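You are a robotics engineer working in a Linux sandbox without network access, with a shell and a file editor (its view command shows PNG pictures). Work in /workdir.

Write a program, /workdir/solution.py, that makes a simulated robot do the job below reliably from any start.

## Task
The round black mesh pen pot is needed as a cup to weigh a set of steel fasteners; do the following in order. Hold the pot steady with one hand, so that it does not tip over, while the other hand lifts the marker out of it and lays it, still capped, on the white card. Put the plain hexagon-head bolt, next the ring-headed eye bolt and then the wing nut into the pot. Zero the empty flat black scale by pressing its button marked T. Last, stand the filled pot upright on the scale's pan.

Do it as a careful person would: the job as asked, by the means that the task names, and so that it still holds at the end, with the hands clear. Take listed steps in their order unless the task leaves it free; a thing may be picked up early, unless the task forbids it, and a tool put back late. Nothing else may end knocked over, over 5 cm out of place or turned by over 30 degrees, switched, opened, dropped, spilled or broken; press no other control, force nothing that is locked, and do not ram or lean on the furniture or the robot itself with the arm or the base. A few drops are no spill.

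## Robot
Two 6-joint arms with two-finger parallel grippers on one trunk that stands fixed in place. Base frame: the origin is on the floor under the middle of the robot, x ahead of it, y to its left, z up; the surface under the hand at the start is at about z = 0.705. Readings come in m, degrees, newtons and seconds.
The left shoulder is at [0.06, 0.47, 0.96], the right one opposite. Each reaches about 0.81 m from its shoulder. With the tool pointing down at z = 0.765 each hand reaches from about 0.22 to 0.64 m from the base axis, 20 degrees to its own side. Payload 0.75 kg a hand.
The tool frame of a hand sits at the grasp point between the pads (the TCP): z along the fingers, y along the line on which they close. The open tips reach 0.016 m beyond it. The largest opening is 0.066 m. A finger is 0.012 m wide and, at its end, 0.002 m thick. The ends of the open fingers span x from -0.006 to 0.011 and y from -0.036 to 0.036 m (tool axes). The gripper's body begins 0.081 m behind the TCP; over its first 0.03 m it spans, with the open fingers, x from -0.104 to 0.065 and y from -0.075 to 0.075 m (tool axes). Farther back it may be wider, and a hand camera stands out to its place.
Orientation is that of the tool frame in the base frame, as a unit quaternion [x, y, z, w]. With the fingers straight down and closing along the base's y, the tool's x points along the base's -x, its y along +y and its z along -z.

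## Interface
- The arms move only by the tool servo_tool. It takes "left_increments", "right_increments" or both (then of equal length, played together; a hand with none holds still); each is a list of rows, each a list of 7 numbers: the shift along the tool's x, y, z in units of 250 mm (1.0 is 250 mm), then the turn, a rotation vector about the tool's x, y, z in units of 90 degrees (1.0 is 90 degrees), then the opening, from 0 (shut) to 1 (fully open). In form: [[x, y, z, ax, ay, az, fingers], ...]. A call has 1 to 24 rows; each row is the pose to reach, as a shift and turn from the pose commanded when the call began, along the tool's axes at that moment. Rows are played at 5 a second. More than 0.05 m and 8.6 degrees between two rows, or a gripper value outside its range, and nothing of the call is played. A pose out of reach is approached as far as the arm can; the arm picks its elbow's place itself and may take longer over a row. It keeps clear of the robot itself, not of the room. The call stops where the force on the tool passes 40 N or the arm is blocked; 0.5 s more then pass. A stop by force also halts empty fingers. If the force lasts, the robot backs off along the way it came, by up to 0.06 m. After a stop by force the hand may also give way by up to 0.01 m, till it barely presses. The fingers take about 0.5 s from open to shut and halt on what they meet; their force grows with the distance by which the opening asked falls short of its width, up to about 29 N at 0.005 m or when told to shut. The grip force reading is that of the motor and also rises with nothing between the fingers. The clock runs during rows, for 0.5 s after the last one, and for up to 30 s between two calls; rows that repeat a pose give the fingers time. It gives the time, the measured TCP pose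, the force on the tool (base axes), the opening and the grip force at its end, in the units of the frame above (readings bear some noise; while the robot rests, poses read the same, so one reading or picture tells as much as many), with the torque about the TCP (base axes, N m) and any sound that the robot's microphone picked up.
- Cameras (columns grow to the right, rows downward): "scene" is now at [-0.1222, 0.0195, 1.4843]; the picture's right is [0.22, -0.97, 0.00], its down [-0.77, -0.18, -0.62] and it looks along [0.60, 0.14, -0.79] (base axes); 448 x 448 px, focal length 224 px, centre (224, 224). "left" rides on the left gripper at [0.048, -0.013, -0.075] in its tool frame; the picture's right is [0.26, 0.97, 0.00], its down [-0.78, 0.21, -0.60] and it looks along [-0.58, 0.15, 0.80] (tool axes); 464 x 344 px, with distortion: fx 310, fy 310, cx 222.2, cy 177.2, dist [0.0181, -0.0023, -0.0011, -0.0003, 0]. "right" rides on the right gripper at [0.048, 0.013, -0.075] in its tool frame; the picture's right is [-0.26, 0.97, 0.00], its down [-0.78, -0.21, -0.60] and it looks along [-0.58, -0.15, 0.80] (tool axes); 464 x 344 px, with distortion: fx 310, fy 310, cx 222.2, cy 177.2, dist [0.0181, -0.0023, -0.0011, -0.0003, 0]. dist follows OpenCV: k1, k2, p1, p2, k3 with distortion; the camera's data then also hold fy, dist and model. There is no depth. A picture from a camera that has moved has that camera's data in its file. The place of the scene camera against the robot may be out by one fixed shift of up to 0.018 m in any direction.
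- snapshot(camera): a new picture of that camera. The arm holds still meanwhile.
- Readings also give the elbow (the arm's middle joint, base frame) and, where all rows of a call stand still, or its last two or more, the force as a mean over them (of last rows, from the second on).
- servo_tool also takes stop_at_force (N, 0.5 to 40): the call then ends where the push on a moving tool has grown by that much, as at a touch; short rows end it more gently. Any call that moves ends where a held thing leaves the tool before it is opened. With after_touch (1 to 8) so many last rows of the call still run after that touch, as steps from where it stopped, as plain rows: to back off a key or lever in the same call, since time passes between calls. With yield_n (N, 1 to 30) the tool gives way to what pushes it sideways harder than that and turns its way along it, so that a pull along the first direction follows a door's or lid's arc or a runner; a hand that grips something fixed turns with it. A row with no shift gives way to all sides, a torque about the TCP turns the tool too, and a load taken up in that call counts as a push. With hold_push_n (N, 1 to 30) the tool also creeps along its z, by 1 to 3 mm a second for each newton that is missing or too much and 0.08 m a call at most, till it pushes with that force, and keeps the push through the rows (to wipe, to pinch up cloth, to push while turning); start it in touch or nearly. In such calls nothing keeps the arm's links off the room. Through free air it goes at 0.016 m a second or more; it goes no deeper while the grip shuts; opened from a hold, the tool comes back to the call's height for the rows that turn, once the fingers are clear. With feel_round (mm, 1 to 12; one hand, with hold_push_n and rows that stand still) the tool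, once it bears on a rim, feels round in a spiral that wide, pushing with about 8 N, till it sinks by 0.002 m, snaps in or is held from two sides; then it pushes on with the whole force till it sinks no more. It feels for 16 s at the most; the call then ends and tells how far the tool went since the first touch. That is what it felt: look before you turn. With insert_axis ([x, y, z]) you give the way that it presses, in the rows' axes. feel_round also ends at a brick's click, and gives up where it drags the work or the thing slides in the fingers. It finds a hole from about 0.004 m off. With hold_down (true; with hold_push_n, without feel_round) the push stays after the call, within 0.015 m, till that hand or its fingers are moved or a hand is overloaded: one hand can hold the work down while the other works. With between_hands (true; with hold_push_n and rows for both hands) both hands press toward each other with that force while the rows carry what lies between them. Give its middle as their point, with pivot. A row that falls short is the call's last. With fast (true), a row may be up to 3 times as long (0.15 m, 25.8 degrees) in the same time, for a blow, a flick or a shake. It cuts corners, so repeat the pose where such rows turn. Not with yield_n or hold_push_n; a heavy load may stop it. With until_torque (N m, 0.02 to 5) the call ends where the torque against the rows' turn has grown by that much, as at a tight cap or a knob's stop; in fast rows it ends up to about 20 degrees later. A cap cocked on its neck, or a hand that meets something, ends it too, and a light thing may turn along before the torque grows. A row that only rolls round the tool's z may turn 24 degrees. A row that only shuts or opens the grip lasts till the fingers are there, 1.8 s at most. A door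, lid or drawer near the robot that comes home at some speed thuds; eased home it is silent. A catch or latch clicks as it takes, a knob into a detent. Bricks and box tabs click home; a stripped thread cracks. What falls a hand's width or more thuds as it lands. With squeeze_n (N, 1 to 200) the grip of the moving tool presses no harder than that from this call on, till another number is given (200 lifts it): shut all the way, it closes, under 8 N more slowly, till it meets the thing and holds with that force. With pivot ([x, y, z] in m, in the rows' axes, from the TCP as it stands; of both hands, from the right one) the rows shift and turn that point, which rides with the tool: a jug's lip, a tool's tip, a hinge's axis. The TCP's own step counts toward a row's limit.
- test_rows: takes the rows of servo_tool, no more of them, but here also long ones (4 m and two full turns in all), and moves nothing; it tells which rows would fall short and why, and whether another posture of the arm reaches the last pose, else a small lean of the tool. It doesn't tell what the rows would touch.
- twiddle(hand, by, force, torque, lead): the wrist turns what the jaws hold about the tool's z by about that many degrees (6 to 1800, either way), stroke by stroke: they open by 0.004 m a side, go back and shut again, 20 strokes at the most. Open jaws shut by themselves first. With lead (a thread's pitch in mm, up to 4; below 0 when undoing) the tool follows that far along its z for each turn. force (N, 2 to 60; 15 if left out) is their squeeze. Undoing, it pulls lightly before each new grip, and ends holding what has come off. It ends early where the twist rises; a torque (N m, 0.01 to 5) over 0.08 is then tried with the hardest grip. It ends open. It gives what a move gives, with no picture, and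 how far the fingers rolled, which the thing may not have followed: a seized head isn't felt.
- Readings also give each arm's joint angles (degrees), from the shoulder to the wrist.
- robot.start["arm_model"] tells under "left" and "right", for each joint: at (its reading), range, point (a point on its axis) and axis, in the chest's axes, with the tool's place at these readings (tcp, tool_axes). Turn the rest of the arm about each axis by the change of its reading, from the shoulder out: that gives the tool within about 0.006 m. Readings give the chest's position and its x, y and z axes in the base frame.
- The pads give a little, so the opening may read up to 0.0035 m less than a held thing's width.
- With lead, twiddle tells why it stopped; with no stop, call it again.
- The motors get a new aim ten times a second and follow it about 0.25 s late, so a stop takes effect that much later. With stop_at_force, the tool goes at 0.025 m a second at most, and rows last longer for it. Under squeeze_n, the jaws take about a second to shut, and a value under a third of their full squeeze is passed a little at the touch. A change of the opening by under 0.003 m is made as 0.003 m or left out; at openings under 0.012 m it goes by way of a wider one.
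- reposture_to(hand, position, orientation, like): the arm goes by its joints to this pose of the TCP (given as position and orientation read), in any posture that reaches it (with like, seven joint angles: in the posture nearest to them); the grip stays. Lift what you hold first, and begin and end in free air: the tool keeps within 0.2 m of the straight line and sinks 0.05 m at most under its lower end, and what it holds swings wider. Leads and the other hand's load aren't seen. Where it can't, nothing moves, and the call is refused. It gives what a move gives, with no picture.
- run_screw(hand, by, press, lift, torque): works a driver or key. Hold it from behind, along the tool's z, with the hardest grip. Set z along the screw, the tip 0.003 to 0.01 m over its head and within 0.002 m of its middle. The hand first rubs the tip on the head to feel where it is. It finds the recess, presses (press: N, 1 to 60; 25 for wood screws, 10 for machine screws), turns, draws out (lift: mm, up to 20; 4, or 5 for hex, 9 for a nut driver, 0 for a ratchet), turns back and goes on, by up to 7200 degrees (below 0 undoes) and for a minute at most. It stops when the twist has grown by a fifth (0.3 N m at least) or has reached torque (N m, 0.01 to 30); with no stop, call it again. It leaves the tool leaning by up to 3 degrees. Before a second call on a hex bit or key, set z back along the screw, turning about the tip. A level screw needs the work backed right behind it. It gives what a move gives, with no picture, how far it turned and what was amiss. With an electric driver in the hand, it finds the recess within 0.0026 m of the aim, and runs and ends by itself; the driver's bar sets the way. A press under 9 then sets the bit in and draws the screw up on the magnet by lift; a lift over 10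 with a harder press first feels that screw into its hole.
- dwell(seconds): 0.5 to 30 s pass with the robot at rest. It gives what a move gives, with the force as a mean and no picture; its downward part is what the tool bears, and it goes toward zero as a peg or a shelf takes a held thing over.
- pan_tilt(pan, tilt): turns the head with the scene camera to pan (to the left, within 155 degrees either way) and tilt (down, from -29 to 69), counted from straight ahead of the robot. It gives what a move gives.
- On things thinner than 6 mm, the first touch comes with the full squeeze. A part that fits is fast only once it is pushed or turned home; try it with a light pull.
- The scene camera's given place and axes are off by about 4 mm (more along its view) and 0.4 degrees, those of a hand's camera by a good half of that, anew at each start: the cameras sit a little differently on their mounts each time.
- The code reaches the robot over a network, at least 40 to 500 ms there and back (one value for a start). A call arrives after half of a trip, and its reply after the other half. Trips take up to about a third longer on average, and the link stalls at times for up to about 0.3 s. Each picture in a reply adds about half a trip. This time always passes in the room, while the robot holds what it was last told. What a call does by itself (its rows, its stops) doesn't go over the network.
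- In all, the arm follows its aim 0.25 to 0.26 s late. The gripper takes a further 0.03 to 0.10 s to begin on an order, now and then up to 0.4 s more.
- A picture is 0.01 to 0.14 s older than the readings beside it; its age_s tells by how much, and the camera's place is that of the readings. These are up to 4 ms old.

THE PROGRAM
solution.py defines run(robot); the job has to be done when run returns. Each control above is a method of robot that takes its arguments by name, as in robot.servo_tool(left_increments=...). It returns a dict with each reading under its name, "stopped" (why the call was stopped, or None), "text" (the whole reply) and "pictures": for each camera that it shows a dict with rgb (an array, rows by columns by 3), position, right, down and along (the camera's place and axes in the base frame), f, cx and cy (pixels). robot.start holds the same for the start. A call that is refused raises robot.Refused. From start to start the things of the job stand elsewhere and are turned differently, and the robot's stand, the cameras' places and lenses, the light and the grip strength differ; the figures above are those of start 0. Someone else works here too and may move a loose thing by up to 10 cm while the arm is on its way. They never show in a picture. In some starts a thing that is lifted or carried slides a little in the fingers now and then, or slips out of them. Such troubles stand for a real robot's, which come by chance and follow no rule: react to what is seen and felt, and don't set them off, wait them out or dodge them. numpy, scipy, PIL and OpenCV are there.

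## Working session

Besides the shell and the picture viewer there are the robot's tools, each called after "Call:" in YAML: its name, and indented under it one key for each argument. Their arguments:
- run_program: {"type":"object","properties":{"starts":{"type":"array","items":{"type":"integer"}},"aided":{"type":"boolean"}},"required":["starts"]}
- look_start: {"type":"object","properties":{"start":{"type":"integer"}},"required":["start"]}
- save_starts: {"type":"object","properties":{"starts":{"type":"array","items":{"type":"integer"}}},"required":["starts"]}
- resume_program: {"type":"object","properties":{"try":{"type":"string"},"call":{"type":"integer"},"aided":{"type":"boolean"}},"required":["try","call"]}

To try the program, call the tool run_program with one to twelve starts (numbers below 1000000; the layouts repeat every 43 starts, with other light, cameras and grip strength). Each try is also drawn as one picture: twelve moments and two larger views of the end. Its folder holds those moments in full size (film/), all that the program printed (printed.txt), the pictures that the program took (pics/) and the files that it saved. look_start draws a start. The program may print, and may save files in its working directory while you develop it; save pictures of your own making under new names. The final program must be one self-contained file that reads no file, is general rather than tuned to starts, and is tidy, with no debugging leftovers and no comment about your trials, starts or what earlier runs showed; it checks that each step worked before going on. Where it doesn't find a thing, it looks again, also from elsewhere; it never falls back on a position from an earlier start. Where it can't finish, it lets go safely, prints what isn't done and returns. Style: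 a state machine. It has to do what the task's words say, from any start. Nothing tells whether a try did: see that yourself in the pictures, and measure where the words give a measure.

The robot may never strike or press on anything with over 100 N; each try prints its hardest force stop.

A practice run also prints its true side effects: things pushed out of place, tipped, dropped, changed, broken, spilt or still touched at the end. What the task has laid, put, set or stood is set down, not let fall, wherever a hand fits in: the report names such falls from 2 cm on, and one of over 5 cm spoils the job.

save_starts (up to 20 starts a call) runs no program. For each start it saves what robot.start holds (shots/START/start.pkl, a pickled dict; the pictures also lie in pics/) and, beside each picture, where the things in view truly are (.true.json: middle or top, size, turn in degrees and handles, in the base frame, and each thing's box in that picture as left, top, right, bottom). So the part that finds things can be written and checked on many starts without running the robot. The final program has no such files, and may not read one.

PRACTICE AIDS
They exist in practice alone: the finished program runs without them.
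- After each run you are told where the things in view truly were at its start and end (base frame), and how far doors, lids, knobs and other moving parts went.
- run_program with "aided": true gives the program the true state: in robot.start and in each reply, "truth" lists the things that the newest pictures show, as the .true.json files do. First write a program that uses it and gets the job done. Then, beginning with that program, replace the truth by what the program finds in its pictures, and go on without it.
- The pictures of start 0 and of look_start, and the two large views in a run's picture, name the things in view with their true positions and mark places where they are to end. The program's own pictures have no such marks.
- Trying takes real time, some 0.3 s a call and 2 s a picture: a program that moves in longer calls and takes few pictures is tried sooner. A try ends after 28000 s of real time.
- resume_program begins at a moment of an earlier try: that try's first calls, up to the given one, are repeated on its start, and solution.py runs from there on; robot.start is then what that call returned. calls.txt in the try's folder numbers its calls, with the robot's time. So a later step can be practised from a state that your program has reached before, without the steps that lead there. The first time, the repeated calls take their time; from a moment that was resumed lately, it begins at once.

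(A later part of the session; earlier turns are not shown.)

```bash
cd /workdir; ls parts dev | head -120; wc -l parts/*; cat dev/wing2.py
```

```text
dev:
build.py
cal.py
cal2.py
clean_v1.py
draw.py
drop.py
e1.py
e10.py
e11.py
e12.py
e13.py
e14.py
e15.py
e2.py
e3.py
e4.py
e5.py
e6.py
e7.py
e8.py
e9.py
ed.py
endpics.py
err0.py
f1.py
far.py
fing.py
force.py
fr.py
harness.py
kin.py
lg.py
lint.py
m0.png
m1.png
m2.png
mont.py
o.png
o0.txt
o1.txt
off.py
old_p5.py
ortho.py
parts_v028
pics.py
raw.py
s.png
s1.png
s2.png
sheet.py
shift.py
skip.py
summ.py
t1.py
t10.py
t11.py
t12.py
t13.py
t14.py
t15.py
t16.py
t17.py
t18.py
t19.py
t2.py
t20.py
t21.py
t22.py
t23.py
t24.py
t25.py
t26.py
t27.py
t28.py
t29.py
t3.py
t30.py
t31.py
t32.py
t33.py
t34.py
t35.py
t36.py
t37.py
t38.py
t39.py
t4.py
t40.py
t41.py
t42.py
t43.py
t44.py
t45.py
t46.py
t47.py
t48.py
t49.py
t5.py
t50.py
t51.py
t52.py
t53.py
t54.py
t55.py
t6.py
t7.py
t8.py
t9.py
truths.pkl
vis.py
wing.py
wing2.py
x1.py
x2.py
x3.py
xlib.py
y1.py
zoom.py
   254 parts/p1_geometry.py
   338 parts/p2_views.py
    66 parts/p3_calibration.py
   134 parts/p4a_fasteners.py
   104 parts/p4b_marker.py
   164 parts/p5a_bench.py
   367 parts/p5b_plans.py
   222 parts/p6_motion.py
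   305 parts/p7_worker.py
   419 parts/p8_job.py
  2373 total
# dev hook: compare wing nut grips under injected errors
import random,json
def _plan(self,thing,kind,rng):
    arm=self.free_arms(thing.p)[0];space=self.space(arm,thing.name,'table')
    sk=rng.choice((0,10,20,20,30));pitch,roll,skew,facing=choices(np.array([-33,-22,22,33]),np.array([-24,24])*(.5 if kind=='H' else 1),np.array([-1,1])*(sk+15*(kind=='H')),(-1,1))
    along=heading(thing.yaw+skew*DEG)
    R=spin(roll[:,None]*DEG*along)@tool_frame(-np.cos(pitch*DEG)[:,None]*UP-np.sin(pitch*DEG)[:,None]*along,facing[:,None]*np.cross(UP,along))
    low=lambda w:-place(np.zeros(3),R,finger_corners(w)[:,0].reshape(-1,3)-FINGER_END)[...,2].min(-1)
    grip={'H':GRIPS['wing nut'][0],'T':GRIPS['wing nut'][1]}.get(kind,GRIPS['wing nut'][1]._replace(height=.013))
    eh=low(grip.thickness) if kind in 'HT' else np.maximum(low(grip.thickness)+.006,low(grip.opening)+.002)
    p=thing.point(0,0,grip.height)+np.outer(np.sign(pitch)*grip.spot,heading(thing.yaw))+((eh-grip.height)/R[:,2,2])[:,None]*R[...,2]-R@FINGER_END
    rad=unit((thing.p-SHOULDER[arm.side])*(1,1,0))
    base=np.array([rng.random() for _ in p])-2*R[...,2]@rad+reach_cost(arm.side,p+ABOVE,R)
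    c=space.cost(p,R,grip.opening,base);space.best(p,R,c,'grip');i=c.argmin()
    ys=unit(R[i,:,1]*(1,1,0))*np.sign(R[i,2,1]);al=-np.sign(pitch[i])*along[i]
    return Grasp(c[i],arm.side,p[i],R[i],grip,grip.opening),al,ys,int(abs(pitch[i])),int(np.sign(heading(thing.yaw)@ys*-np.sign(pitch[i]))*abs(skew[i]))
def _air(self,grasp,thing,err,squeezes):
    arm=self.approach(grasp,HOVER,grasp.opening);p=grasp.p+self.see_again(arm,thing)-thing.p+err
    arm.slide(p,grasp.R,speed=.008,within=.002);arm.grip(thing.name,squeezes);arm.load=held_points(thing,grasp);self.bench.forget(thing,thing.name);arm.rise();arm.check_hold()
def _wing(self):
    self.survey();name='wing nut';self.steps=[name];rng=random.Random(int(1e6*self.body.cameras['left'].errors[0]));out=[];T=self.body.robot.truth;sa=self.see_again;home=None
    for k in range(16):
        kind='TAGH'[(k+rng.randrange(4)*0)%4];rec=None
        try:
            self.alarms.clear();self.misses.clear();self.find_fastener();thing=self.things[name];home=thing.p if home is None else home
            if thing.form!=name:print('tipped');break
            g,al,ys,pi,sk=_plan(self,thing,kind,rng);arm=self.arms[g.side];e=[rng.uniform(-5,5),rng.uniform(-6,6),rng.uniform(-2,2)];err=1e-3*(e[0]*al+e[1]*ys)
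            rec=dict(kind=kind,pitch=pi,skew=sk,e=e,d=float(level_distance(thing.p,SHOULDER[g.side])),c0=T[name]['centre']);self.lost_at[name]=thing.p
            if kind in 'HT':
                self.see_again=lambda a,t:sa(a,t)+err
                try:self.pick(g,thing)
                finally:self.see_again=sa
            else:_air(self,g,thing,err+1e-3*e[2]*UP,(FULL_SQUEEZE,) if kind=='A' else (GENTLE_SQUEEZE,FULL_SQUEEZE))
            rec['w']=1e3*arm.width;out.append(rec);rec=None
            p,R=arm.rest;sh=home-place(p,R,arm.load).mean(0);sh[2]=0;arm.rest=p+sh*min(1,.015/np.linalg.norm(sh)),R
            self.put_back(arm);self.bench.doubt(thing.p,.1)
        except (Setback,IndexError) as x:
            if rec and 'not seen' not in str(x):rec.update(w=0,why=str(x)[:60],c1=T[name]['centre']);out.append(rec)
            self.carefully(self.recover)
            if self.holding(name):self.carefully(self.put_back,[self.holding(name)])
    json.dump(out,open('wing.json','w'));print(' '.join(r['kind']+('%.0f'%r['w'] if r['w'] else 'X') for r in out))
    self.leave()
Job.run=_wing
```

```bash
cd /workdir; cat parts/p5b_plans.py
```

```text
# ---------------------------------------------------------------------------------------------
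# Planning: each plan is the cheapest of many candidate postures that are in reach and clear
# ---------------------------------------------------------------------------------------------

class Setback(Exception):
    """A step did not work; the state machine decides how to go on."""


class NoWay(Setback):
    """No plan was found."""


Plan = namedtuple("Plan", "cost side p R")   # a tool pose for one hand

OPEN_SIGHT = np.array([-0.006, 0, 0.02])   # toward where a camera sees best, in tool axes, with the fingers open
FULL_SIGHT = np.array([0.022, 0, 0.02])    # and with something between them
JOINT_WEIGHT = np.array([2, 2, 2, 0.7, 1, 0.5])
NO_LOAD = np.zeros((0, 3))
ABOVE = 0.08 * UP   # from where a hand comes straight down on its work


def travel(a, b):
    return np.linalg.norm((a - b) * JOINT_WEIGHT, axis=-1)


class Space:
    """What one arm has to keep clear of. Its fingers, though nothing else, may meet what is `touched`."""

    def __init__(self, arm, obstacles, clutter, touched=()):
        self.side, self.stops = arm.side, arm.stops
        self.obstacles, self.clutter, self.touched = list(obstacles), clutter, list(touched)

    def cost(self, p, R, opening, base=0.0, load=NO_LOAD, room=0.025, keep=400):
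        """The base cost plus how cramped each pose is; infinite where it is impossible or not among the best."""
        q = inverse(self.side, p, R)
        margin = joint_margin(q)
        strain = 2 * shortfall(margin, 12 * DEG) + shortfall(q[:, 2] - JOINT_LOW[2], STRETCHED - JOINT_LOW[2])
        strain += sum(8 * shortfall(travel(q, stop), 0.8) for stop in self.stops)
        cost = np.where(margin > 0, base + strain, np.inf)
        order = np.argsort(cost)[:np.isfinite(cost).sum()]
        result = np.full(len(q), np.inf)
        for chosen in np.array_split(order, len(order) // keep + 1) if len(order) else []:
            if result.min() + 1 < cost[chosen[0]]:
                break
            body = arm_gap(self.side, q[chosen], BODY_POINTS, self.obstacles + self.touched)
            fingers = gap(place(p[chosen], R[chosen], np.vstack([finger_points(opening), load])), self.obstacles)
            crowded = self.clutter(place(p[chosen], R[chosen], hand_points(opening))).min(-1)
            cramp = 8 * shortfall(body, room) + 8 * shortfall(fingers, room / 2) + 3 * shortfall(crowded, 0.025)
            result[chosen] = np.where((body > room / 3) & (fingers > room / 10), cost[chosen] + cramp, np.inf)
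        return result

    def best(self, p, R, cost, what):
        if not np.isfinite(cost).any():
            raise NoWay(f"the {self.side} hand has no way to {what}")
        i = cost.argmin()
        return Plan(cost[i], self.side, p[i], R[i])


def reach_cost(side, p, R):
    """The cost of a pose in free air, by its joints alone."""
    margin = joint_margin(inverse(side, p, R))
    return np.where(margin > 0, shortfall(margin, 10 * DEG), np.inf)


def look_poses(side, target, distances, leans, sight):
    """Tool poses in which a hand's camera sees the target, and the directions from it to the camera."""
    distance, lean, azimuth, roll = choices(distances, np.multiply(leans, DEG), np.arange(0, 360, 30) * DEG,
                                            np.arange(0, 360, 20) * DEG)
    back = np.cos(lean)[:, None] * UP + np.sin(lean)[:, None] * heading(azimuth)
    R = tool_frame(-back, heading(roll)) @ tool_frame(sight - CAMERA_AT[side], np.eye(3)[1]).T
    p = target + distance[:, None] * back - R @ CAMERA_AT[side]
    usable = np.isfinite(reach_cost(side, p, R)) & ((lean > 0) | (azimuth == 0))
    return p[usable], R[usable], back[usable]


def parking(side):
    p = np.array([0.3, 0.44 * np.sign(SHOULDER[side][1]), 1.05])
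    return inverse(side, p, tool_frame([0.15, 0, -1], np.eye(3)[1]))


def plan_survey_look(arm, space, target, used):
    """A safe posture for looking at the target that differs most from those already used."""
    p, R, _ = look_poses(arm.side, target, (0.3, 0.38), (0, 20, 35, 45), OPEN_SIGHT)
    q = inverse(arm.side, p, R)
    safe = (arm_gap(arm.side, q, arm.points(), space.obstacles) > 0.04) & (np.abs(q[:, 3]) < 80 * DEG) & (p[:, 0] < 0.6)
    safe &= q[:, 2] > STRETCHED
    novelty = np.min([travel(q, other) for other in used], 0) if used else 0
    return space.best(p, R, np.where(safe, 0.2 * travel(q, arm.q) - novelty, np.inf), "look")


def plan_look(arm, space, target, radius, distances, screens, shunned=()):
    """A pose from which the camera sees all within radius of the target, past the screening obstacles,
    as steeply as may be and not from the shunned directions."""
    p, R, back = look_poses(arm.side, target, distances, (0, 12, 24, 34, 44), FULL_SIGHT if arm.held else OPEN_SIGHT)
    if not len(p):
        raise NoWay(f"the {arm.side} hand cannot get near enough to look")
    eye, aims = p + R @ CAMERA_AT[arm.side], np.vstack([target, target + ring(radius, 0.0, 4)[0]])
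    rays = aims[:, None] + np.linspace(0.04, 1, 17)[:, None] * (eye[:, None] - aims)[:, :, None]
    base = (0.25 * travel(inverse(arm.side, p, R), arm.q) + 6 * (1 - back[:, 2])
            + 4 * np.linalg.norm(eye - target, axis=-1) + 2 * (gap(rays, screens) < 0.008).sum(-1)
            + 0.4 * (space.clutter(rays).min(-1) < 0).sum(-1))
    for direction in shunned:
        base += 6 * shortfall(np.linalg.norm(back - direction, axis=-1), 40 * DEG)
    return space.best(p, R, space.cost(p, R, max(arm.order, arm.width), base, arm.load, room=0.06), "look")


RAISED = ((0, 0), (7, 0), (16, 0), (28, 0), (35, 25))   # degrees at the shoulder and at the elbow


def plan_route(arm, goal, space, wanted=0.035):
    """Postures through which the arm gets to the goal: straight, or raised or drawn in on the way."""
    start, points, obstacles = arm.q, arm.points(), space.obstacles + space.touched
    end_gaps = arm_gap(arm.side, np.array([start, goal]), points, obstacles)

    def waypoints(q):
        p, R = forward(arm.side, q)
        inward = unit((SHOULDER[arm.side] - p) * (1, 1, 0))
        drawn_in = inverse(arm.side, p + np.array([-0.07 * R[:, 2], 0.09 * inward + 0.02 * UP]), R)
        raised = q + np.array([(0, -up, bend, 0, 0, 0) for up, bend in RAISED]) * DEG
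        return np.clip([*raised, *drawn_in], JOINT_LOW, JOINT_HIGH)

    paths = np.array([(start, first, last, goal) for first in waypoints(start) for last in waypoints(goal)])
    lengths = travel(paths[:, 1:], paths[:, :-1])
    best, best_cost = None, np.inf
    for path, length in sorted(zip(paths, lengths), key=lambda pair: pair[1].sum()):
        if length.sum() >= best_cost:
            break
        fine = np.vstack([np.linspace(a, b, 2 + int(n / 0.06)) for a, b, n in zip(path, path[1:], length)])
        p, R = forward(arm.side, fine)
        needed = np.minimum(wanted, np.min(end_gaps + 0.3 * np.linalg.norm(p[:, None] - p[[0, -1]], axis=-1), 1))
        lack = np.max(needed - arm_gap(arm.side, fine, points, obstacles))
        cost = length.sum() + 300 * max(lack - 0.003, 0) + 3 * shortfall(space.clutter(place(p, R, points)).min(), 0.03)
        if lack < 0.02 and cost < best_cost:
            best, best_cost = path[1:], cost
    if best is None:
        raise NoWay(f"the {arm.side} arm has no clear way")
    return best


# The grips on things that lie on the table. Lengths: where along the thing, its height and thickness there,
# and the opening to come with. Degrees: the best pitch (wrist toward its x; the grip serves all pitches on
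# that side), and how far askew and how far rolled the fingers shut on it well. Last, what the grip costs.
Grip = namedtuple("Grip", "spot height thickness opening pitch skew roll cost")
GRIPS = {"bolt": [Grip(0.012, 0.006, 0.010, 0.028, 30, 30, 15, 0.0),
                  Grip(0.008, 0.006, 0.010, 0.028, -11, 30, 15, 0.7)],
         "eye bolt": [Grip(0.020, 0.004, 0.008, 0.026, 33, 30, 13, 0.0),
                      Grip(0.008, 0.004, 0.008, 0.026, -11, 30, 13, 0.7)],
         "wing nut": [Grip(0.0, 0.005, 0.012, 0.030, 0, 45, 14, 0.0),
                      Grip(0.013, 0.011, 0.003, 0.026, 22, 30, 24, 1.5),
                      Grip(-0.013, 0.011, 0.003, 0.026, -22, 30, 24, 1.5)],
         "tipped wing nut": [Grip(0.0, 0.005, 0.010, 0.030, 0, 20, 15, 0.0)],
         "marker": [Grip(0.0, 0.009, 0.018, 0.038, 0, 15, 20, 0.0)]}
Grasp = namedtuple("Grasp", "cost side p R grip opening")   # a plan for one of those grips
HOVER = 0.035
MOST_SKEW = 45
RELEASE = 0.008   # by how much the fingers open in the pot


def plan_grasps(space, thing, grip):
    """The best ways to make a grip with the fingertips on the table, each with another pitch."""
    pitches = np.arange(-44, 45, 11)
    pitch, roll, skew, facing = choices(pitches[pitches * grip.pitch >= 0], np.arange(-36, 37, 6),
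                                        np.union1d(np.linspace(-1, 1, 7) * grip.skew, (-MOST_SKEW, MOST_SKEW)), (-1, 1))
    along = heading(thing.yaw + skew * DEG)
    R = (spin(roll[:, None] * DEG * along)
         @ tool_frame(-np.cos(pitch * DEG)[:, None] * UP - np.sin(pitch * DEG)[:, None] * along,
                      facing[:, None] * np.cross(UP, along)))
    ends = finger_corners(grip.thickness)[:, 0].reshape(-1, 3) - FINGER_END
    end_height = -place(np.zeros(3), R, ends)[..., 2].min(-1)
    p = (thing.point(grip.spot, 0, grip.height) + ((end_height - grip.height) / R[:, 2, 2])[:, None] * R[..., 2]
         - R @ FINGER_END)
    base = (grip.cost + np.abs(pitch - grip.pitch) / 60 + (pitch / 42) ** 6 + (skew / grip.skew) ** 2
            + (roll / grip.roll) ** 2 + (roll / grip.roll / 1.6) ** 6 + reach_cost(space.side, p + ABOVE, R))
    openings = grip.opening + 0.01 * (np.abs(skew) > grip.skew)   # far askew, the fingers have to be wider apart
    cost = np.min([space.cost(p, R, value, np.where(openings == value, base, np.inf)) for value in set(openings)], 0)
    best = [np.where(pitch == value, cost, np.inf).argmin() for value in np.unique(pitch[np.isfinite(cost)])]
    return [Grasp(cost[i], space.side, p[i], R[i], grip, openings[i]) for i in best]


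def held_points(thing, grasp):
    """Where a thing's corners are in the tool frame, once the fingers have shut on it and lined it up."""
    p, R = grasp.p, grasp.R
    along = unit(np.cross(R[:, 1], UP))
    along *= np.sign(along @ heading(thing.yaw))
    spot = (p + R @ FINGER_END - thing.p) @ heading(thing.yaw)
    lined_up = Thing(thing.form, thing.p + spot * (heading(thing.yaw) - along), np.arctan2(along[1], along[0]))
    aside = (lined_up.point(spot, 0, grasp.grip.height) - p) @ R[:, 1]
    return (corners_of(lined_up) - p) @ R - (0, aside, 0)


def letting_go(load, width):
    """The opening at which all of the load that lies behind the fingertips can fall past them."""
    return max(width + RELEASE, 2 * np.abs(load[load[:, 2] < TIP - 0.01, 1]).max(initial=0) + RELEASE / 2)


def plan_insertion(space, pot, load, width):
    """The pose that brings the load deepest into the pot, with the fingers free to let go of it."""
    opening = letting_go(load, width)
    R = pointing_down(*choices(np.arange(0, 360, 20) * DEG, np.arange(1, 66, 9) * DEG,
                               np.arange(0, 360, 20) * DEG))
    R = R[np.isfinite(reach_cost(space.side, pot.p + POT_HEIGHT * UP, R))]
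    middle, points = (load.min(0) + load.max(0)) / 2, np.vstack([load, finger_points(opening)])
    poses = []
    for share in (0.0, 0.4, 0.7, 0.85, 1.0):
        anchor = share * middle + (1 - share) * np.array([0, 0, -0.012])
        around = place(np.zeros(3), R, points - anchor)
        radius = level_distance(around)
        level = np.where(np.abs(radius - POT_RADIUS + 0.002) < 0.0065, POT_HEIGHT + 0.005, 0.03)
        level[:, :len(load)] = 0.025
        height = (level - around[..., 2]).max(1)
        play = POT_INSIDE - radius[:, :len(load)].max(1)
        fall = height + R[:, 2] @ (middle - anchor)
        base = 40 * fall + 5 * shortfall(play, 0.014) + 3 * shortfall(POT_HEIGHT - fall, 0.03)
        poses.append((pot.p + height[:, None] * UP - R @ anchor, R, np.where(play > 0.002, base, np.inf)))
    p, R, base = (np.concatenate(column) for column in zip(*poses))
    base = base + reach_cost(space.side, p + 0.11 * UP, R)
    return space.best(p, R, space.cost(p, R, opening, base, room=0.02), "reach into the pot")


def plan_press(space, scale):
    """The pose in which the shut fingertips rest on the scale's button."""
    yaw, lean, azimuth = choices(np.arange(0, 360, 20) * DEG, np.array([1, 12, 24, 34]) * DEG,
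                                 np.arange(0, 360, 30) * DEG)
    R = pointing_down(yaw, lean, azimuth)
    p = scale.point(*BUTTON_AT, BUTTON_HEIGHT) + 0.005 * np.sin(lean)[:, None] * UP - R @ FINGER_END
    base = ((lean / (15 * DEG)) ** 2 + 0.3 * np.abs(inverse(space.side, p, R)[:, 5])
            + reach_cost(space.side, p + ABOVE, R))
    return space.best(p, R, space.cost(p, R, 0.0, base), "reach the button")


PINCH_OPENING = 0.028
POT_TRAVEL = TABLE + 0.046   # the level on which the pot is carried


def pinch_poses(space, pot, depth, most_tilt):
    """Poses with one finger in the pot and one outside, their tips that deep; with their costs."""
    bearing, tilt, facing = choices(np.arange(0, 360, 12) * DEG, np.linspace(-most_tilt, most_tilt, 13), (-1, 1))
    outward, onward = heading(bearing), heading(bearing + np.pi / 2)
    R = tool_frame(np.sin(tilt)[:, None] * onward - np.cos(tilt)[:, None] * UP, facing[:, None] * outward)
    # The stretch of the flat finger that meets the round wall is centred on the pinch's bearing.
    z = np.linspace(TIP, -0.04, 57)
    edges = np.vstack([np.c_[np.interp(-z, -FINGER[:, 0], FINGER[:, k]), 0 * z, z] for k in (1, 2)]) - FINGER_END
    edges = place(np.zeros(3), R, edges)
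    ahead = np.where(edges[..., 2] < depth, dot(edges, onward[:, None]), np.nan)
    low, high = np.nanmin(ahead, 1), np.nanmax(ahead, 1)
    radius = (POT_RADIUS + np.sqrt(POT_INSIDE ** 2 - np.minimum((high - low) / 2, 0.03) ** 2)) / 2
    p = (pot.p + radius[:, None] * outward - ((low + high) / 2)[:, None] * onward + (POT_HEIGHT - depth) * UP
         - R @ FINGER_END)
    base = (tilt / (28 * DEG)) ** 2 + reach_cost(space.side, p + ABOVE, R)
    return p, R, space.cost(p, R, PINCH_OPENING, base, keep=1000)


Carry = namedtuple("Carry", "cost pinch setting foot")   # the poses at both ends, and the pot's new place


def plan_carry(space, pot, goal):
    """The best pinch and the pose with which one hand stands the pot at the goal, or very near it."""
    p, R, cost = pinch_poses(space, pot, 0.022, 48 * DEG)
    space.best(p, R, cost, "pinch the pot")
    p, R, cost = (values[np.isfinite(cost)] for values in (p, R, cost))
    yaw, nearer = choices(np.arange(-75, 76, 15) * DEG, (0.0, 0.015))
    feet = goal + nearer[:, None] * unit((SHOULDER[space.side] - goal) * (1, 1, 0))

    def carried(share, lift):
        swivel = turn(2, share * yaw)
        return pot.p + share * (feet - pot.p) + lift * UP + apply(swivel, (p - pot.p)[:, None]), swivel @ R[:, None]

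    base = (yaw / (60 * DEG)) ** 2 + 30 * nearer + reach_cost(space.side, *carried(1, 0))
    base += sum(reach_cost(space.side, *carried(share, 0.06)) for share in (0.33, 0.66, 1))
    rows, way = np.arange(len(p)), base.argmin(1)
    end_p, end_R = (values[rows, way] for values in carried(1, 0))
    cost = space.cost(end_p, end_R, PINCH_OPENING, cost + base[rows, way], keep=1000)
    setting, i = space.best(end_p, end_R, cost, "carry the pot there"), cost.argmin()
    return Carry(cost[i], Plan(cost[i], space.side, p[i], R[i]), setting, feet[way[i]])


MARKER_OPENING = 0.042
MARKER_PAD = np.array([0.003, 0.0, 0.009])   # where the marker's axis crosses the pads
MARKER_HOLD = 0.013                          # and how far that is from the cap's end


def marker_lift(marker):
    """The move that takes the marker out of the pot: steeper than its axis, so that it leaves the rim."""
    return 0.125 * unit(marker.axis + 0.6 * UP)


def held_marker(marker, p, R):
    """Where the marker's corners are in the tool frame, once the fingers have shut on its cap and lined it up."""
    axis = unit(marker.axis @ R * (1, 0, 1))
    return Marker((marker.point(MARKER_HOLD) - p) @ R * (1, 0, 1) + MARKER_HOLD * axis, axis, marker.score).corners()


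def laying_poses(space, card, load):
    """Poses that lay the marker, whose corners in the tool frame are the load, on the card; with costs."""
    middle = load.mean(0)
    axis = np.linalg.svd(load - middle, full_matrices=False)[2][0]
    skew, half, roll = choices(np.arange(-45, 46, 15) * DEG, (0, np.pi), np.arange(-36, 37, 12) * DEG)
    along = heading(card.yaw + skew + half)
    R = spin(roll[:, None] * along) @ tool_frame(along, UP) @ tool_frame(axis, -UP).T
    p = card.p + (CARD_HEIGHT + MARKER_RADIUS) * UP - R @ middle
    base = (skew / (22 * DEG)) ** 2 + (roll / (22 * DEG)) ** 2 + reach_cost(space.side, p + ABOVE, R)
    return p, R, space.cost(p, R, 0.036, base)


Takings = namedtuple("Takings", "side cost p R")   # rows of poses: before the grip, grip, half up, up, card


def plan_takings(space, table_space, marker, card):
    """Ways to take the marker by its cap and lay it on the card."""
    angle, bearing, facing = choices(np.arange(45, 96, 10) * DEG, np.arange(0, 360, 12) * DEG, (-1, 1))
    aside = heading(bearing) @ tool_frame(marker.axis, np.eye(3)[1]).T
    z = -np.cos(angle)[:, None] * marker.axis - np.sin(angle)[:, None] * aside
    R = tool_frame(z, facing[:, None] * np.cross(marker.axis, aside))
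    p, lift = marker.point(MARKER_HOLD) - R @ MARKER_PAD, marker_lift(marker)
    path = np.stack([p - 0.05 * z + 0.015 * UP, p, p + lift / 2, p + lift], 1)
    base = ((angle - 75 * DEG) / (35 * DEG)) ** 2 + 1.5 * (1 + z[:, 2])
    cost = base + reach_cost(space.side, path[:, 2:], R[:, None]).sum(1)
    for k in (0, 1):
        cost = space.cost(path[:, k], R, MARKER_OPENING, cost, keep=1000)
    cost = space.cost(p, R, 2 * MARKER_RADIUS, cost, room=0.014, keep=1000)
    options, layings = [], {}
    for i in np.argsort(cost)[:min(np.isfinite(cost).sum(), 60)]:
        if (angle[i], facing[i]) not in layings:
            layings[angle[i], facing[i]] = laying_poses(table_space, card, (marker.corners() - p[i]) @ R[i])
        lay_p, lay_R, lay_cost = layings[angle[i], facing[i]]
        other_way = dot(lay_R[..., 0], lay_R[lay_cost.argmin(), :, 0]) < 0
        for k in {lay_cost.argmin(), np.where(other_way, lay_cost, np.inf).argmin()}:
            if np.isfinite(lay_cost[k]):
                options.append((cost[i] + lay_cost[k], np.vstack([path[i], lay_p[k]]), [R[i]] * 4 + [lay_R[k]]))
    if not options:
        raise NoWay(f"the {space.side} hand has no way to take the marker to the card")
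    return Takings(space.side, *map(np.array, zip(*options)))


def costs_beside(takings, holder, below=np.inf):
    """The costs of the takings next to the arm that holds the pot; those not below the limit are left out."""
    hopeful, cost = takings.cost < below, np.full(len(takings.cost), np.inf)
    if hopeful.any():
        q = inverse(takings.side, takings.p[hopeful], takings.R[hopeful])
        room = arm_gap(takings.side, q, hand_points(MARKER_OPENING), holder).min(1)
        cost[hopeful] = np.where(room > 0.01, takings.cost[hopeful] + 10 * shortfall(room, 0.035), np.inf)
    return cost


def plan_hold(space, pot, marker, takings):
    """The pinch that steadies the pot and leaves the most room for the marker and the hand that takes it."""
    p, R, cost = pinch_poses(space, pot, 0.015, 60 * DEG)
    rising = [marker.moved(share * marker_lift(marker)).obstacle() for share in (0, 0.3, 0.6, 1)]
    cost = cost + 8 * shortfall(gap(place(p, R, hand_points(0.01)), rising), 0.025)
    total = np.full(len(p), np.inf)
    for i in np.argsort(cost)[:np.isfinite(cost).sum()]:
        holder = arm_obstacles(space.side, inverse(space.side, p[i], R[i]), 0.01)
        total[i] = cost[i] + costs_beside(takings, holder, total.min() - cost[i]).min()
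    return space.best(p, R, total, "hold the pot beside the other hand")


def cheapest(planner, options):
    """The cheapest of the plans that the planner makes for the options."""
    plans, trouble = [], NoWay("there is nothing to choose from")
    for option in options:
        try:
            plans.append(planner(option))
        except NoWay as setback:
            trouble = setback
    if not plans:
        raise trouble
    return min(plans, key=lambda plan: plan.cost)
```

```bash
cd /workdir; cat parts/p7_worker.py
```

```text
# ---------------------------------------------------------------------------------------------
# The robot at the table: moves that keep clear of what is known, and looks that add to it
# ---------------------------------------------------------------------------------------------

# How each thing is looked at: the height aimed at, the radius to be seen and the camera's distances.
LOOKS = {"scale": (0.018, 0.11, (0.32, 0.38)),
         "card": (0.0, 0.07, (0.24, 0.29)),
         "pot": (0.09, 0.05, (0.19, 0.24, 0.29)),
         "close": (0.005, 0.035, (0.19, 0.23)),
         "wide": (0.005, 0.08, (0.30, 0.36))}
STANDING_SCORE, LYING_SCORE = 0.15, 0.3   # from which the marker counts as found in the pot and on the table
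RIM_SCORE = 0.55                          # and the pot on the scale


class Worker:
    """The skills that the job's states are made of."""

    def __init__(self, robot):
        self.body, self.bench = Body(robot), Bench()
        self.arms = self.body.arms
        self.things = self.bench.things
        self.doubted = set()      # things that have to be looked for before they are used
        self.misses = Counter()   # of grips, by thing and hand
        self.alarms = {}          # where things were expected and not seen, in the present step

    def holding(self, name):
        return next((arm for arm in self.arms.values() if arm.held == name), None)

    def free_arms(self, target):
        """The arms that hold nothing, the nearest first."""
        nearest = [self.arms[SIDES[i]] for i in np.argsort(shoulder_distances(target))]
        return [arm for arm in nearest if not arm.held]

    def space(self, arm, *touching):
        """What an arm has to keep clear of in a job for which the other one is parked, unless that is in use."""
        other = self.body.other(arm)
        obstacles = [DECK, *arm_obstacles(other.side, other.q if other.held else parking(other.side), other.width),
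                     *self.bench.obstacles(touching)]
        touched = [self.bench.obstacle("pot")] if "pot" in touching else []
        (touched if "table" in touching else obstacles).append(table_top)
        return Space(arm, obstacles, self.bench.clutter, touched)

    def route(self, arm, goal):
        arm.rise()
        obstacles = [DECK, table_top, *self.body.other(arm).obstacles(), *self.bench.obstacles()]
        arm.swing(plan_route(arm, goal, Space(arm, obstacles, self.bench.clutter)))

    def park(self, arm, loaded=False):
        if (not arm.held or loaded and arm.held != "pot") and travel(arm.q, parking(arm.side)) > 0.4:
            self.route(arm, parking(arm.side))

    def go(self, arm, p, R):
        self.park(self.body.other(arm))
        self.route(arm, inverse(arm.side, p, R))

    def approach(self, plan, hover, opening=None, above=ABOVE):
        """Bring a hand straight down to that height over its planned pose. Gives the arm."""
        arm = self.arms[plan.side]
        arm.rise()
        arm.order = arm.order if opening is None else opening
        self.go(arm, plan.p + above, plan.R)
        arm.way_out = plan.p + above, plan.R
        arm.slide(plan.p + hover * UP, plan.R)
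        return arm

    # Looking

    def look_at(self, target, kind, arms=None, shunned=()):
        """Take a picture of a place with the first of the arms that can get there."""
        height, radius, distances = LOOKS[kind]
        target = np.r_[target[:2], min(target[2], TABLE + SCALE_HEIGHT) + height]
        for arm in arms or self.free_arms(target):
            arm.rise()
            arm.order = arm.order if arm.held else FULL_OPENING
            screens = self.space(arm, *[kind, "marker"] * (kind == "pot"), "scale", *FASTENERS, "table").obstacles
            barred = list(shunned)
            for _ in range(3):
                with suppress(NoWay):
                    plan = plan_look(arm, self.space(arm), target, radius, distances, screens, barred)
                    barred.append(unit(plan.p + plan.R @ CAMERA_AT[arm.side] - target))
                    self.go(arm, plan.p, plan.R)
                    return self.body.look(arm.side)
        raise NoWay("no hand can get near enough to look")

    def update(self, view, name, reach=0.16):
        """Take a thing's place from a picture. Gives the sighting, if there is one."""
        known = self.things.get(name)
        if name == "card" and "marker" in self.things:
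            view.blind |= view.cover([corners_of(self.things["marker"])], 4)
        sighting = sight(view, name, known, reach)
        if sighting:
            self.things[name] = sighting.thing
            if name == "scale" and known and not sighting.shows_display:
                sighting.thing.yaw += np.pi * round((known.yaw - sighting.thing.yaw) / np.pi)
            if name == "pot" and known and self.bench.marker:
                self.bench.marker = self.bench.marker.moved(sighting.thing.p - known.p)
        return sighting

    def locate(self, name, arms=None, shunned=()):
        """Look for the scale, the card or the pot from one side after the other. Gives its sighting.

        After two looks in vain the arms clear the scene camera's view, and what that shows will do.
        """
        shunned = list(shunned)
        for attempt in range(5):
            for arm in self.arms.values() if attempt == 2 else ():
                self.park(arm, loaded=True)
            afar = None
            if attempt or name not in self.things:
                afar = self.update(self.body.look("scene"), name, 1.0 if attempt > 1 else 0.16)
            known, sighting = self.things.get(name), None
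            target = known.p if known else self.bench.next_to_search(self.things["pot"].p, 0.25)
            with suppress(NoWay):
                view = self.look_at(target, name if known and attempt != 3 else "wide", arms, shunned)
                sighting = self.update(view, name)
                self.bench.take_in(view)
                if not sighting or sighting.thing.shift_from(known or sighting.thing) < 0.02:
                    shunned.append(unit(view.pose()[0] - target))
            sighting = sighting or (afar if attempt > 1 else None)
            if sighting and (name != "scale" or sighting.shows_display or attempt > 2):
                self.doubted.discard(name)
                return sighting
        raise Setback(f"the {name} cannot be found")

    def known(self, name, arms=None):
        """The scale, the card or the pot; it is looked for first if its place is in doubt."""
        if name in self.doubted or name not in self.things:
            self.locate(name, arms)
        return self.things[name]

    def confirm(self, arm, name, spot=(0, 0)):
        """Check from where the hand is that a thing has stayed in place.

        Gives how far from its expected place the hand sees that spot of it.
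        """
        expected = self.things[name]
        own = Sighting(self.body.look(arm.side), expected)
        if own.agrees(expected) and own.firmness > 2:
            return own.thing.point(*spot) - expected.point(*spot)
        if not own.agrees(expected) and not Sighting(self.body.look("scene"), expected).agrees(expected):
            self.raise_alarm(name)
        return np.zeros(3)

    def raise_alarm(self, name):
        """Have a thing looked for anew, unless that has been done and it was found in this very place."""
        if name not in self.alarms or self.alarms[name].shift_from(self.things[name]) > 0.008:
            self.alarms[name] = self.things[name]
            self.doubted.add(name)
            raise Setback(f"the {name} is not seen in its place")

    def study_marker(self, arms):
        """Look at the pot from two sides for the marker in it. Gives the pictures."""
        views, shunned = [], [self.bench.marker.axis] if self.bench.marker else []
        while len(views) < 2:
            pot = self.things["pot"]
            if self.holding("pot"):
                sighting = Sighting(self.look_at(pot.p, "pot", arms, shunned), pot)
                self.things["pot"] = sighting.thing if sighting.agrees(pot) else pot
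            else:
                sighting = self.locate("pot", arms, shunned)
                views = views if sighting.thing.shift_from(pot) < 0.01 or len(shunned) > 3 else []
            views.append(sighting.view)
            shunned.append(unit(sighting.view.pose()[0] - pot.point(0, 0, POT_HEIGHT)))
        return views

    def search_marker(self, centre, looks):
        """Look for the marker on the table, ever farther from a place. Tells whether two looks in a row agreed."""
        self.things.pop("marker", None)
        self.bench.doubt(centre, 0.45)
        last = None
        while last or looks > 0:
            looks -= 1
            target, kind = (last.p, "card") if last else (self.bench.next_to_search(centre, 0.12), "wide")
            try:
                view = self.look_at(target, kind)
            except NoWay:
                last = None
                continue
            marker = marker_lying(view, last and last.p)
            if last and marker.score >= LYING_SCORE and marker.shift_from(last) < 0.015:
                self.things["marker"], self.bench.marker = marker, None
                return True
            self.bench.take_in(view)
            last = marker if marker.score >= LYING_SCORE and looks > -2 else None
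        return False

    def search(self, name, centre, radius, looks=18):
        """Look for a fastener, first where there are clues to it, till a close look bears out a clue.

        Gives that sighting or None, and the poorer glimpses of it on the way.
        """
        visited, sides, glimpses = [], [], []
        for attempt in range(looks):
            clue = self.bench.clue(name, visited, 0.5 if attempt % 3 == 2 else 0.8, centre, radius)
            target = clue.p if clue else self.bench.next_to_search(centre, radius)
            shunned = [side for place, side in zip(visited, sides) if np.linalg.norm(place - target) < 0.04]
            visited.append(target)
            try:
                view = self.look_at(target, "close" if clue else "wide", shunned=shunned)
            except NoWay:
                sides.append(UP)
                continue
            sides.append(unit(view.pose()[0] - target))
            shown = [thing for thing in self.bench.take_in(view) if thing.name == name]
            found = self.things.get(name)
            if clue and found in shown and found.shift_from(clue) < 0.03 and view.pixel_size(found.p) < 0.0009:
                return found, glimpses
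            glimpses += shown
            if clue and clue.name == name and clue.score >= SURE and not attempt:
                centre, radius = clue.p, 0.12
                self.bench.doubt(centre, 0.13)
        return None, glimpses

    # Handling

    def pinch(self, plan, squeezes):
        """Take the pot by its wall. Gives the arm."""
        arm = self.approach(plan, 0.05, PINCH_OPENING)
        shift = self.confirm(arm, "pot")
        arm.slide(plan.p + shift + 0.03 * UP, plan.R, within=0.002)
        arm.slide(plan.p + shift, plan.R, speed=0.008, within=0.006, tries=1)
        arm.settle()
        arm.grip("pot", squeezes)
        return arm

    def see_again(self, arm, thing):
        """Check from just above a thing that it still lies there. Gives its place as seen from there."""
        if thing.name == "marker":
            self.confirm(arm, "marker")
            return thing.p
        view = self.body.look(arm.side)
        seen = Oddness(view, Grid.around(thing.p, 0.1, 0.001), self.bench.hidden(view)).follow(thing) or thing
        if seen.score < 0.5 or seen.shift_from(thing) > 0.012:
            self.raise_alarm(thing.name)
            return thing.p
        # Seen aslant, the tall wing nut merges with its shadow, so the earlier sighting counts as much.
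        return (seen.p + thing.p) / 2 if thing.form == "wing nut" else seen.p

    def pick(self, grasp, thing):
        """Take a thing that lies on the table with the fingertips, and lift it."""
        thickness = grasp.grip.thickness
        arm = self.approach(grasp, HOVER, grasp.opening)
        p = grasp.p + self.see_again(arm, thing) - thing.p
        self.misses[thing.name, arm.side] += 1
        # A hand that leans sideways meets the table early with its lower finger, so it shuts in two stages
        # and follows that finger down.
        roll = abs(grasp.R[2, 1])
        for opening, above in ((arm.order, 0.008), (thickness + 0.007, 0.0))[:1 + (roll > 0.15)]:
            if opening != arm.order:
                arm.set_fingers(opening)
            early = (opening - thickness) / 2 * roll
            if arm.lower(p + early * UP, grasp.R, above, ease=-min(early, 0.002)) > 0.007:
                raise Setback(f"the {arm.side} hand met something over the {thing.name}")
        arm.grip(thing.name)
        arm.load = held_points(thing, grasp)
        self.bench.forget(thing, thing.name)
        arm.rise()
        arm.check_hold()
        self.misses[thing.name, arm.side] -= 1

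    def set_down(self, arm, p, R):
        """Lower what the hand holds till it bears in this pose, let go of it and rise.

        What can roll is let go with the fingertips clear of the table, and they leave it slowly.
        """
        arm.lower(p, R, above=0.014, below=0.022, ease=0.004)
        if arm.held != "pot":
            arm.slide(arm.pose[0] + 0.002 * UP, R, speed=0.003, tries=0)
        arm.check_hold()
        arm.release(0.016)
        arm.slide(arm.pose[0] + 0.016 * UP, R, speed=0.003, tries=0)
        arm.rise()

    def put_back(self, arm):
        """Free a hand safely: what it holds is set down where it was taken or was meant to lie."""
        p, R = arm.rest
        if arm.held == "pot" and not len(arm.load):
            arm.release(0.016)
            arm.rise()
            self.doubted.add("pot")
            return
        if arm.held == "pot":
            arm.slide(p + (POT_TRAVEL - self.things["pot"].p[2]) * UP, R, speed=0.012)
            arm.way_out = p + ABOVE, R
        else:
            self.approach(Plan(0, arm.side, p, R), HOVER)
        self.set_down(arm, p, R)

    def carry_pot(self, carry, onto=None):
        """Stand the pot in another place: on the table, or on the thing that is named."""
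        arm = self.pinch(carry.pinch, (GENTLE_SQUEEZE, FULL_SQUEEZE))
        p, R = arm.rest
        pot = self.things["pot"]
        arm.load, arm.way_out = (rod(pot.p, pot.p + POT_HEIGHT * UP, POT_RADIUS, 16) - p) @ R, None
        self.doubted.add("pot")
        arm.slide(p + (POT_TRAVEL - pot.p[2]) * UP, R, speed=0.008, within=0.005)
        arm.check_hold()
        p, R = carry.setting.p + (p - carry.pinch.p)[2] * UP, carry.setting.R
        arm.slide(p + (POT_TRAVEL - carry.foot[2]) * UP, R, speed=0.012)
        arm.check_hold()
        if onto:
            self.confirm(arm, onto)
        arm.way_out = p + ABOVE, R
        self.set_down(arm, p, R)
        self.things["pot"] = Thing("pot", carry.foot, 0.0, level=carry.foot[2])
```

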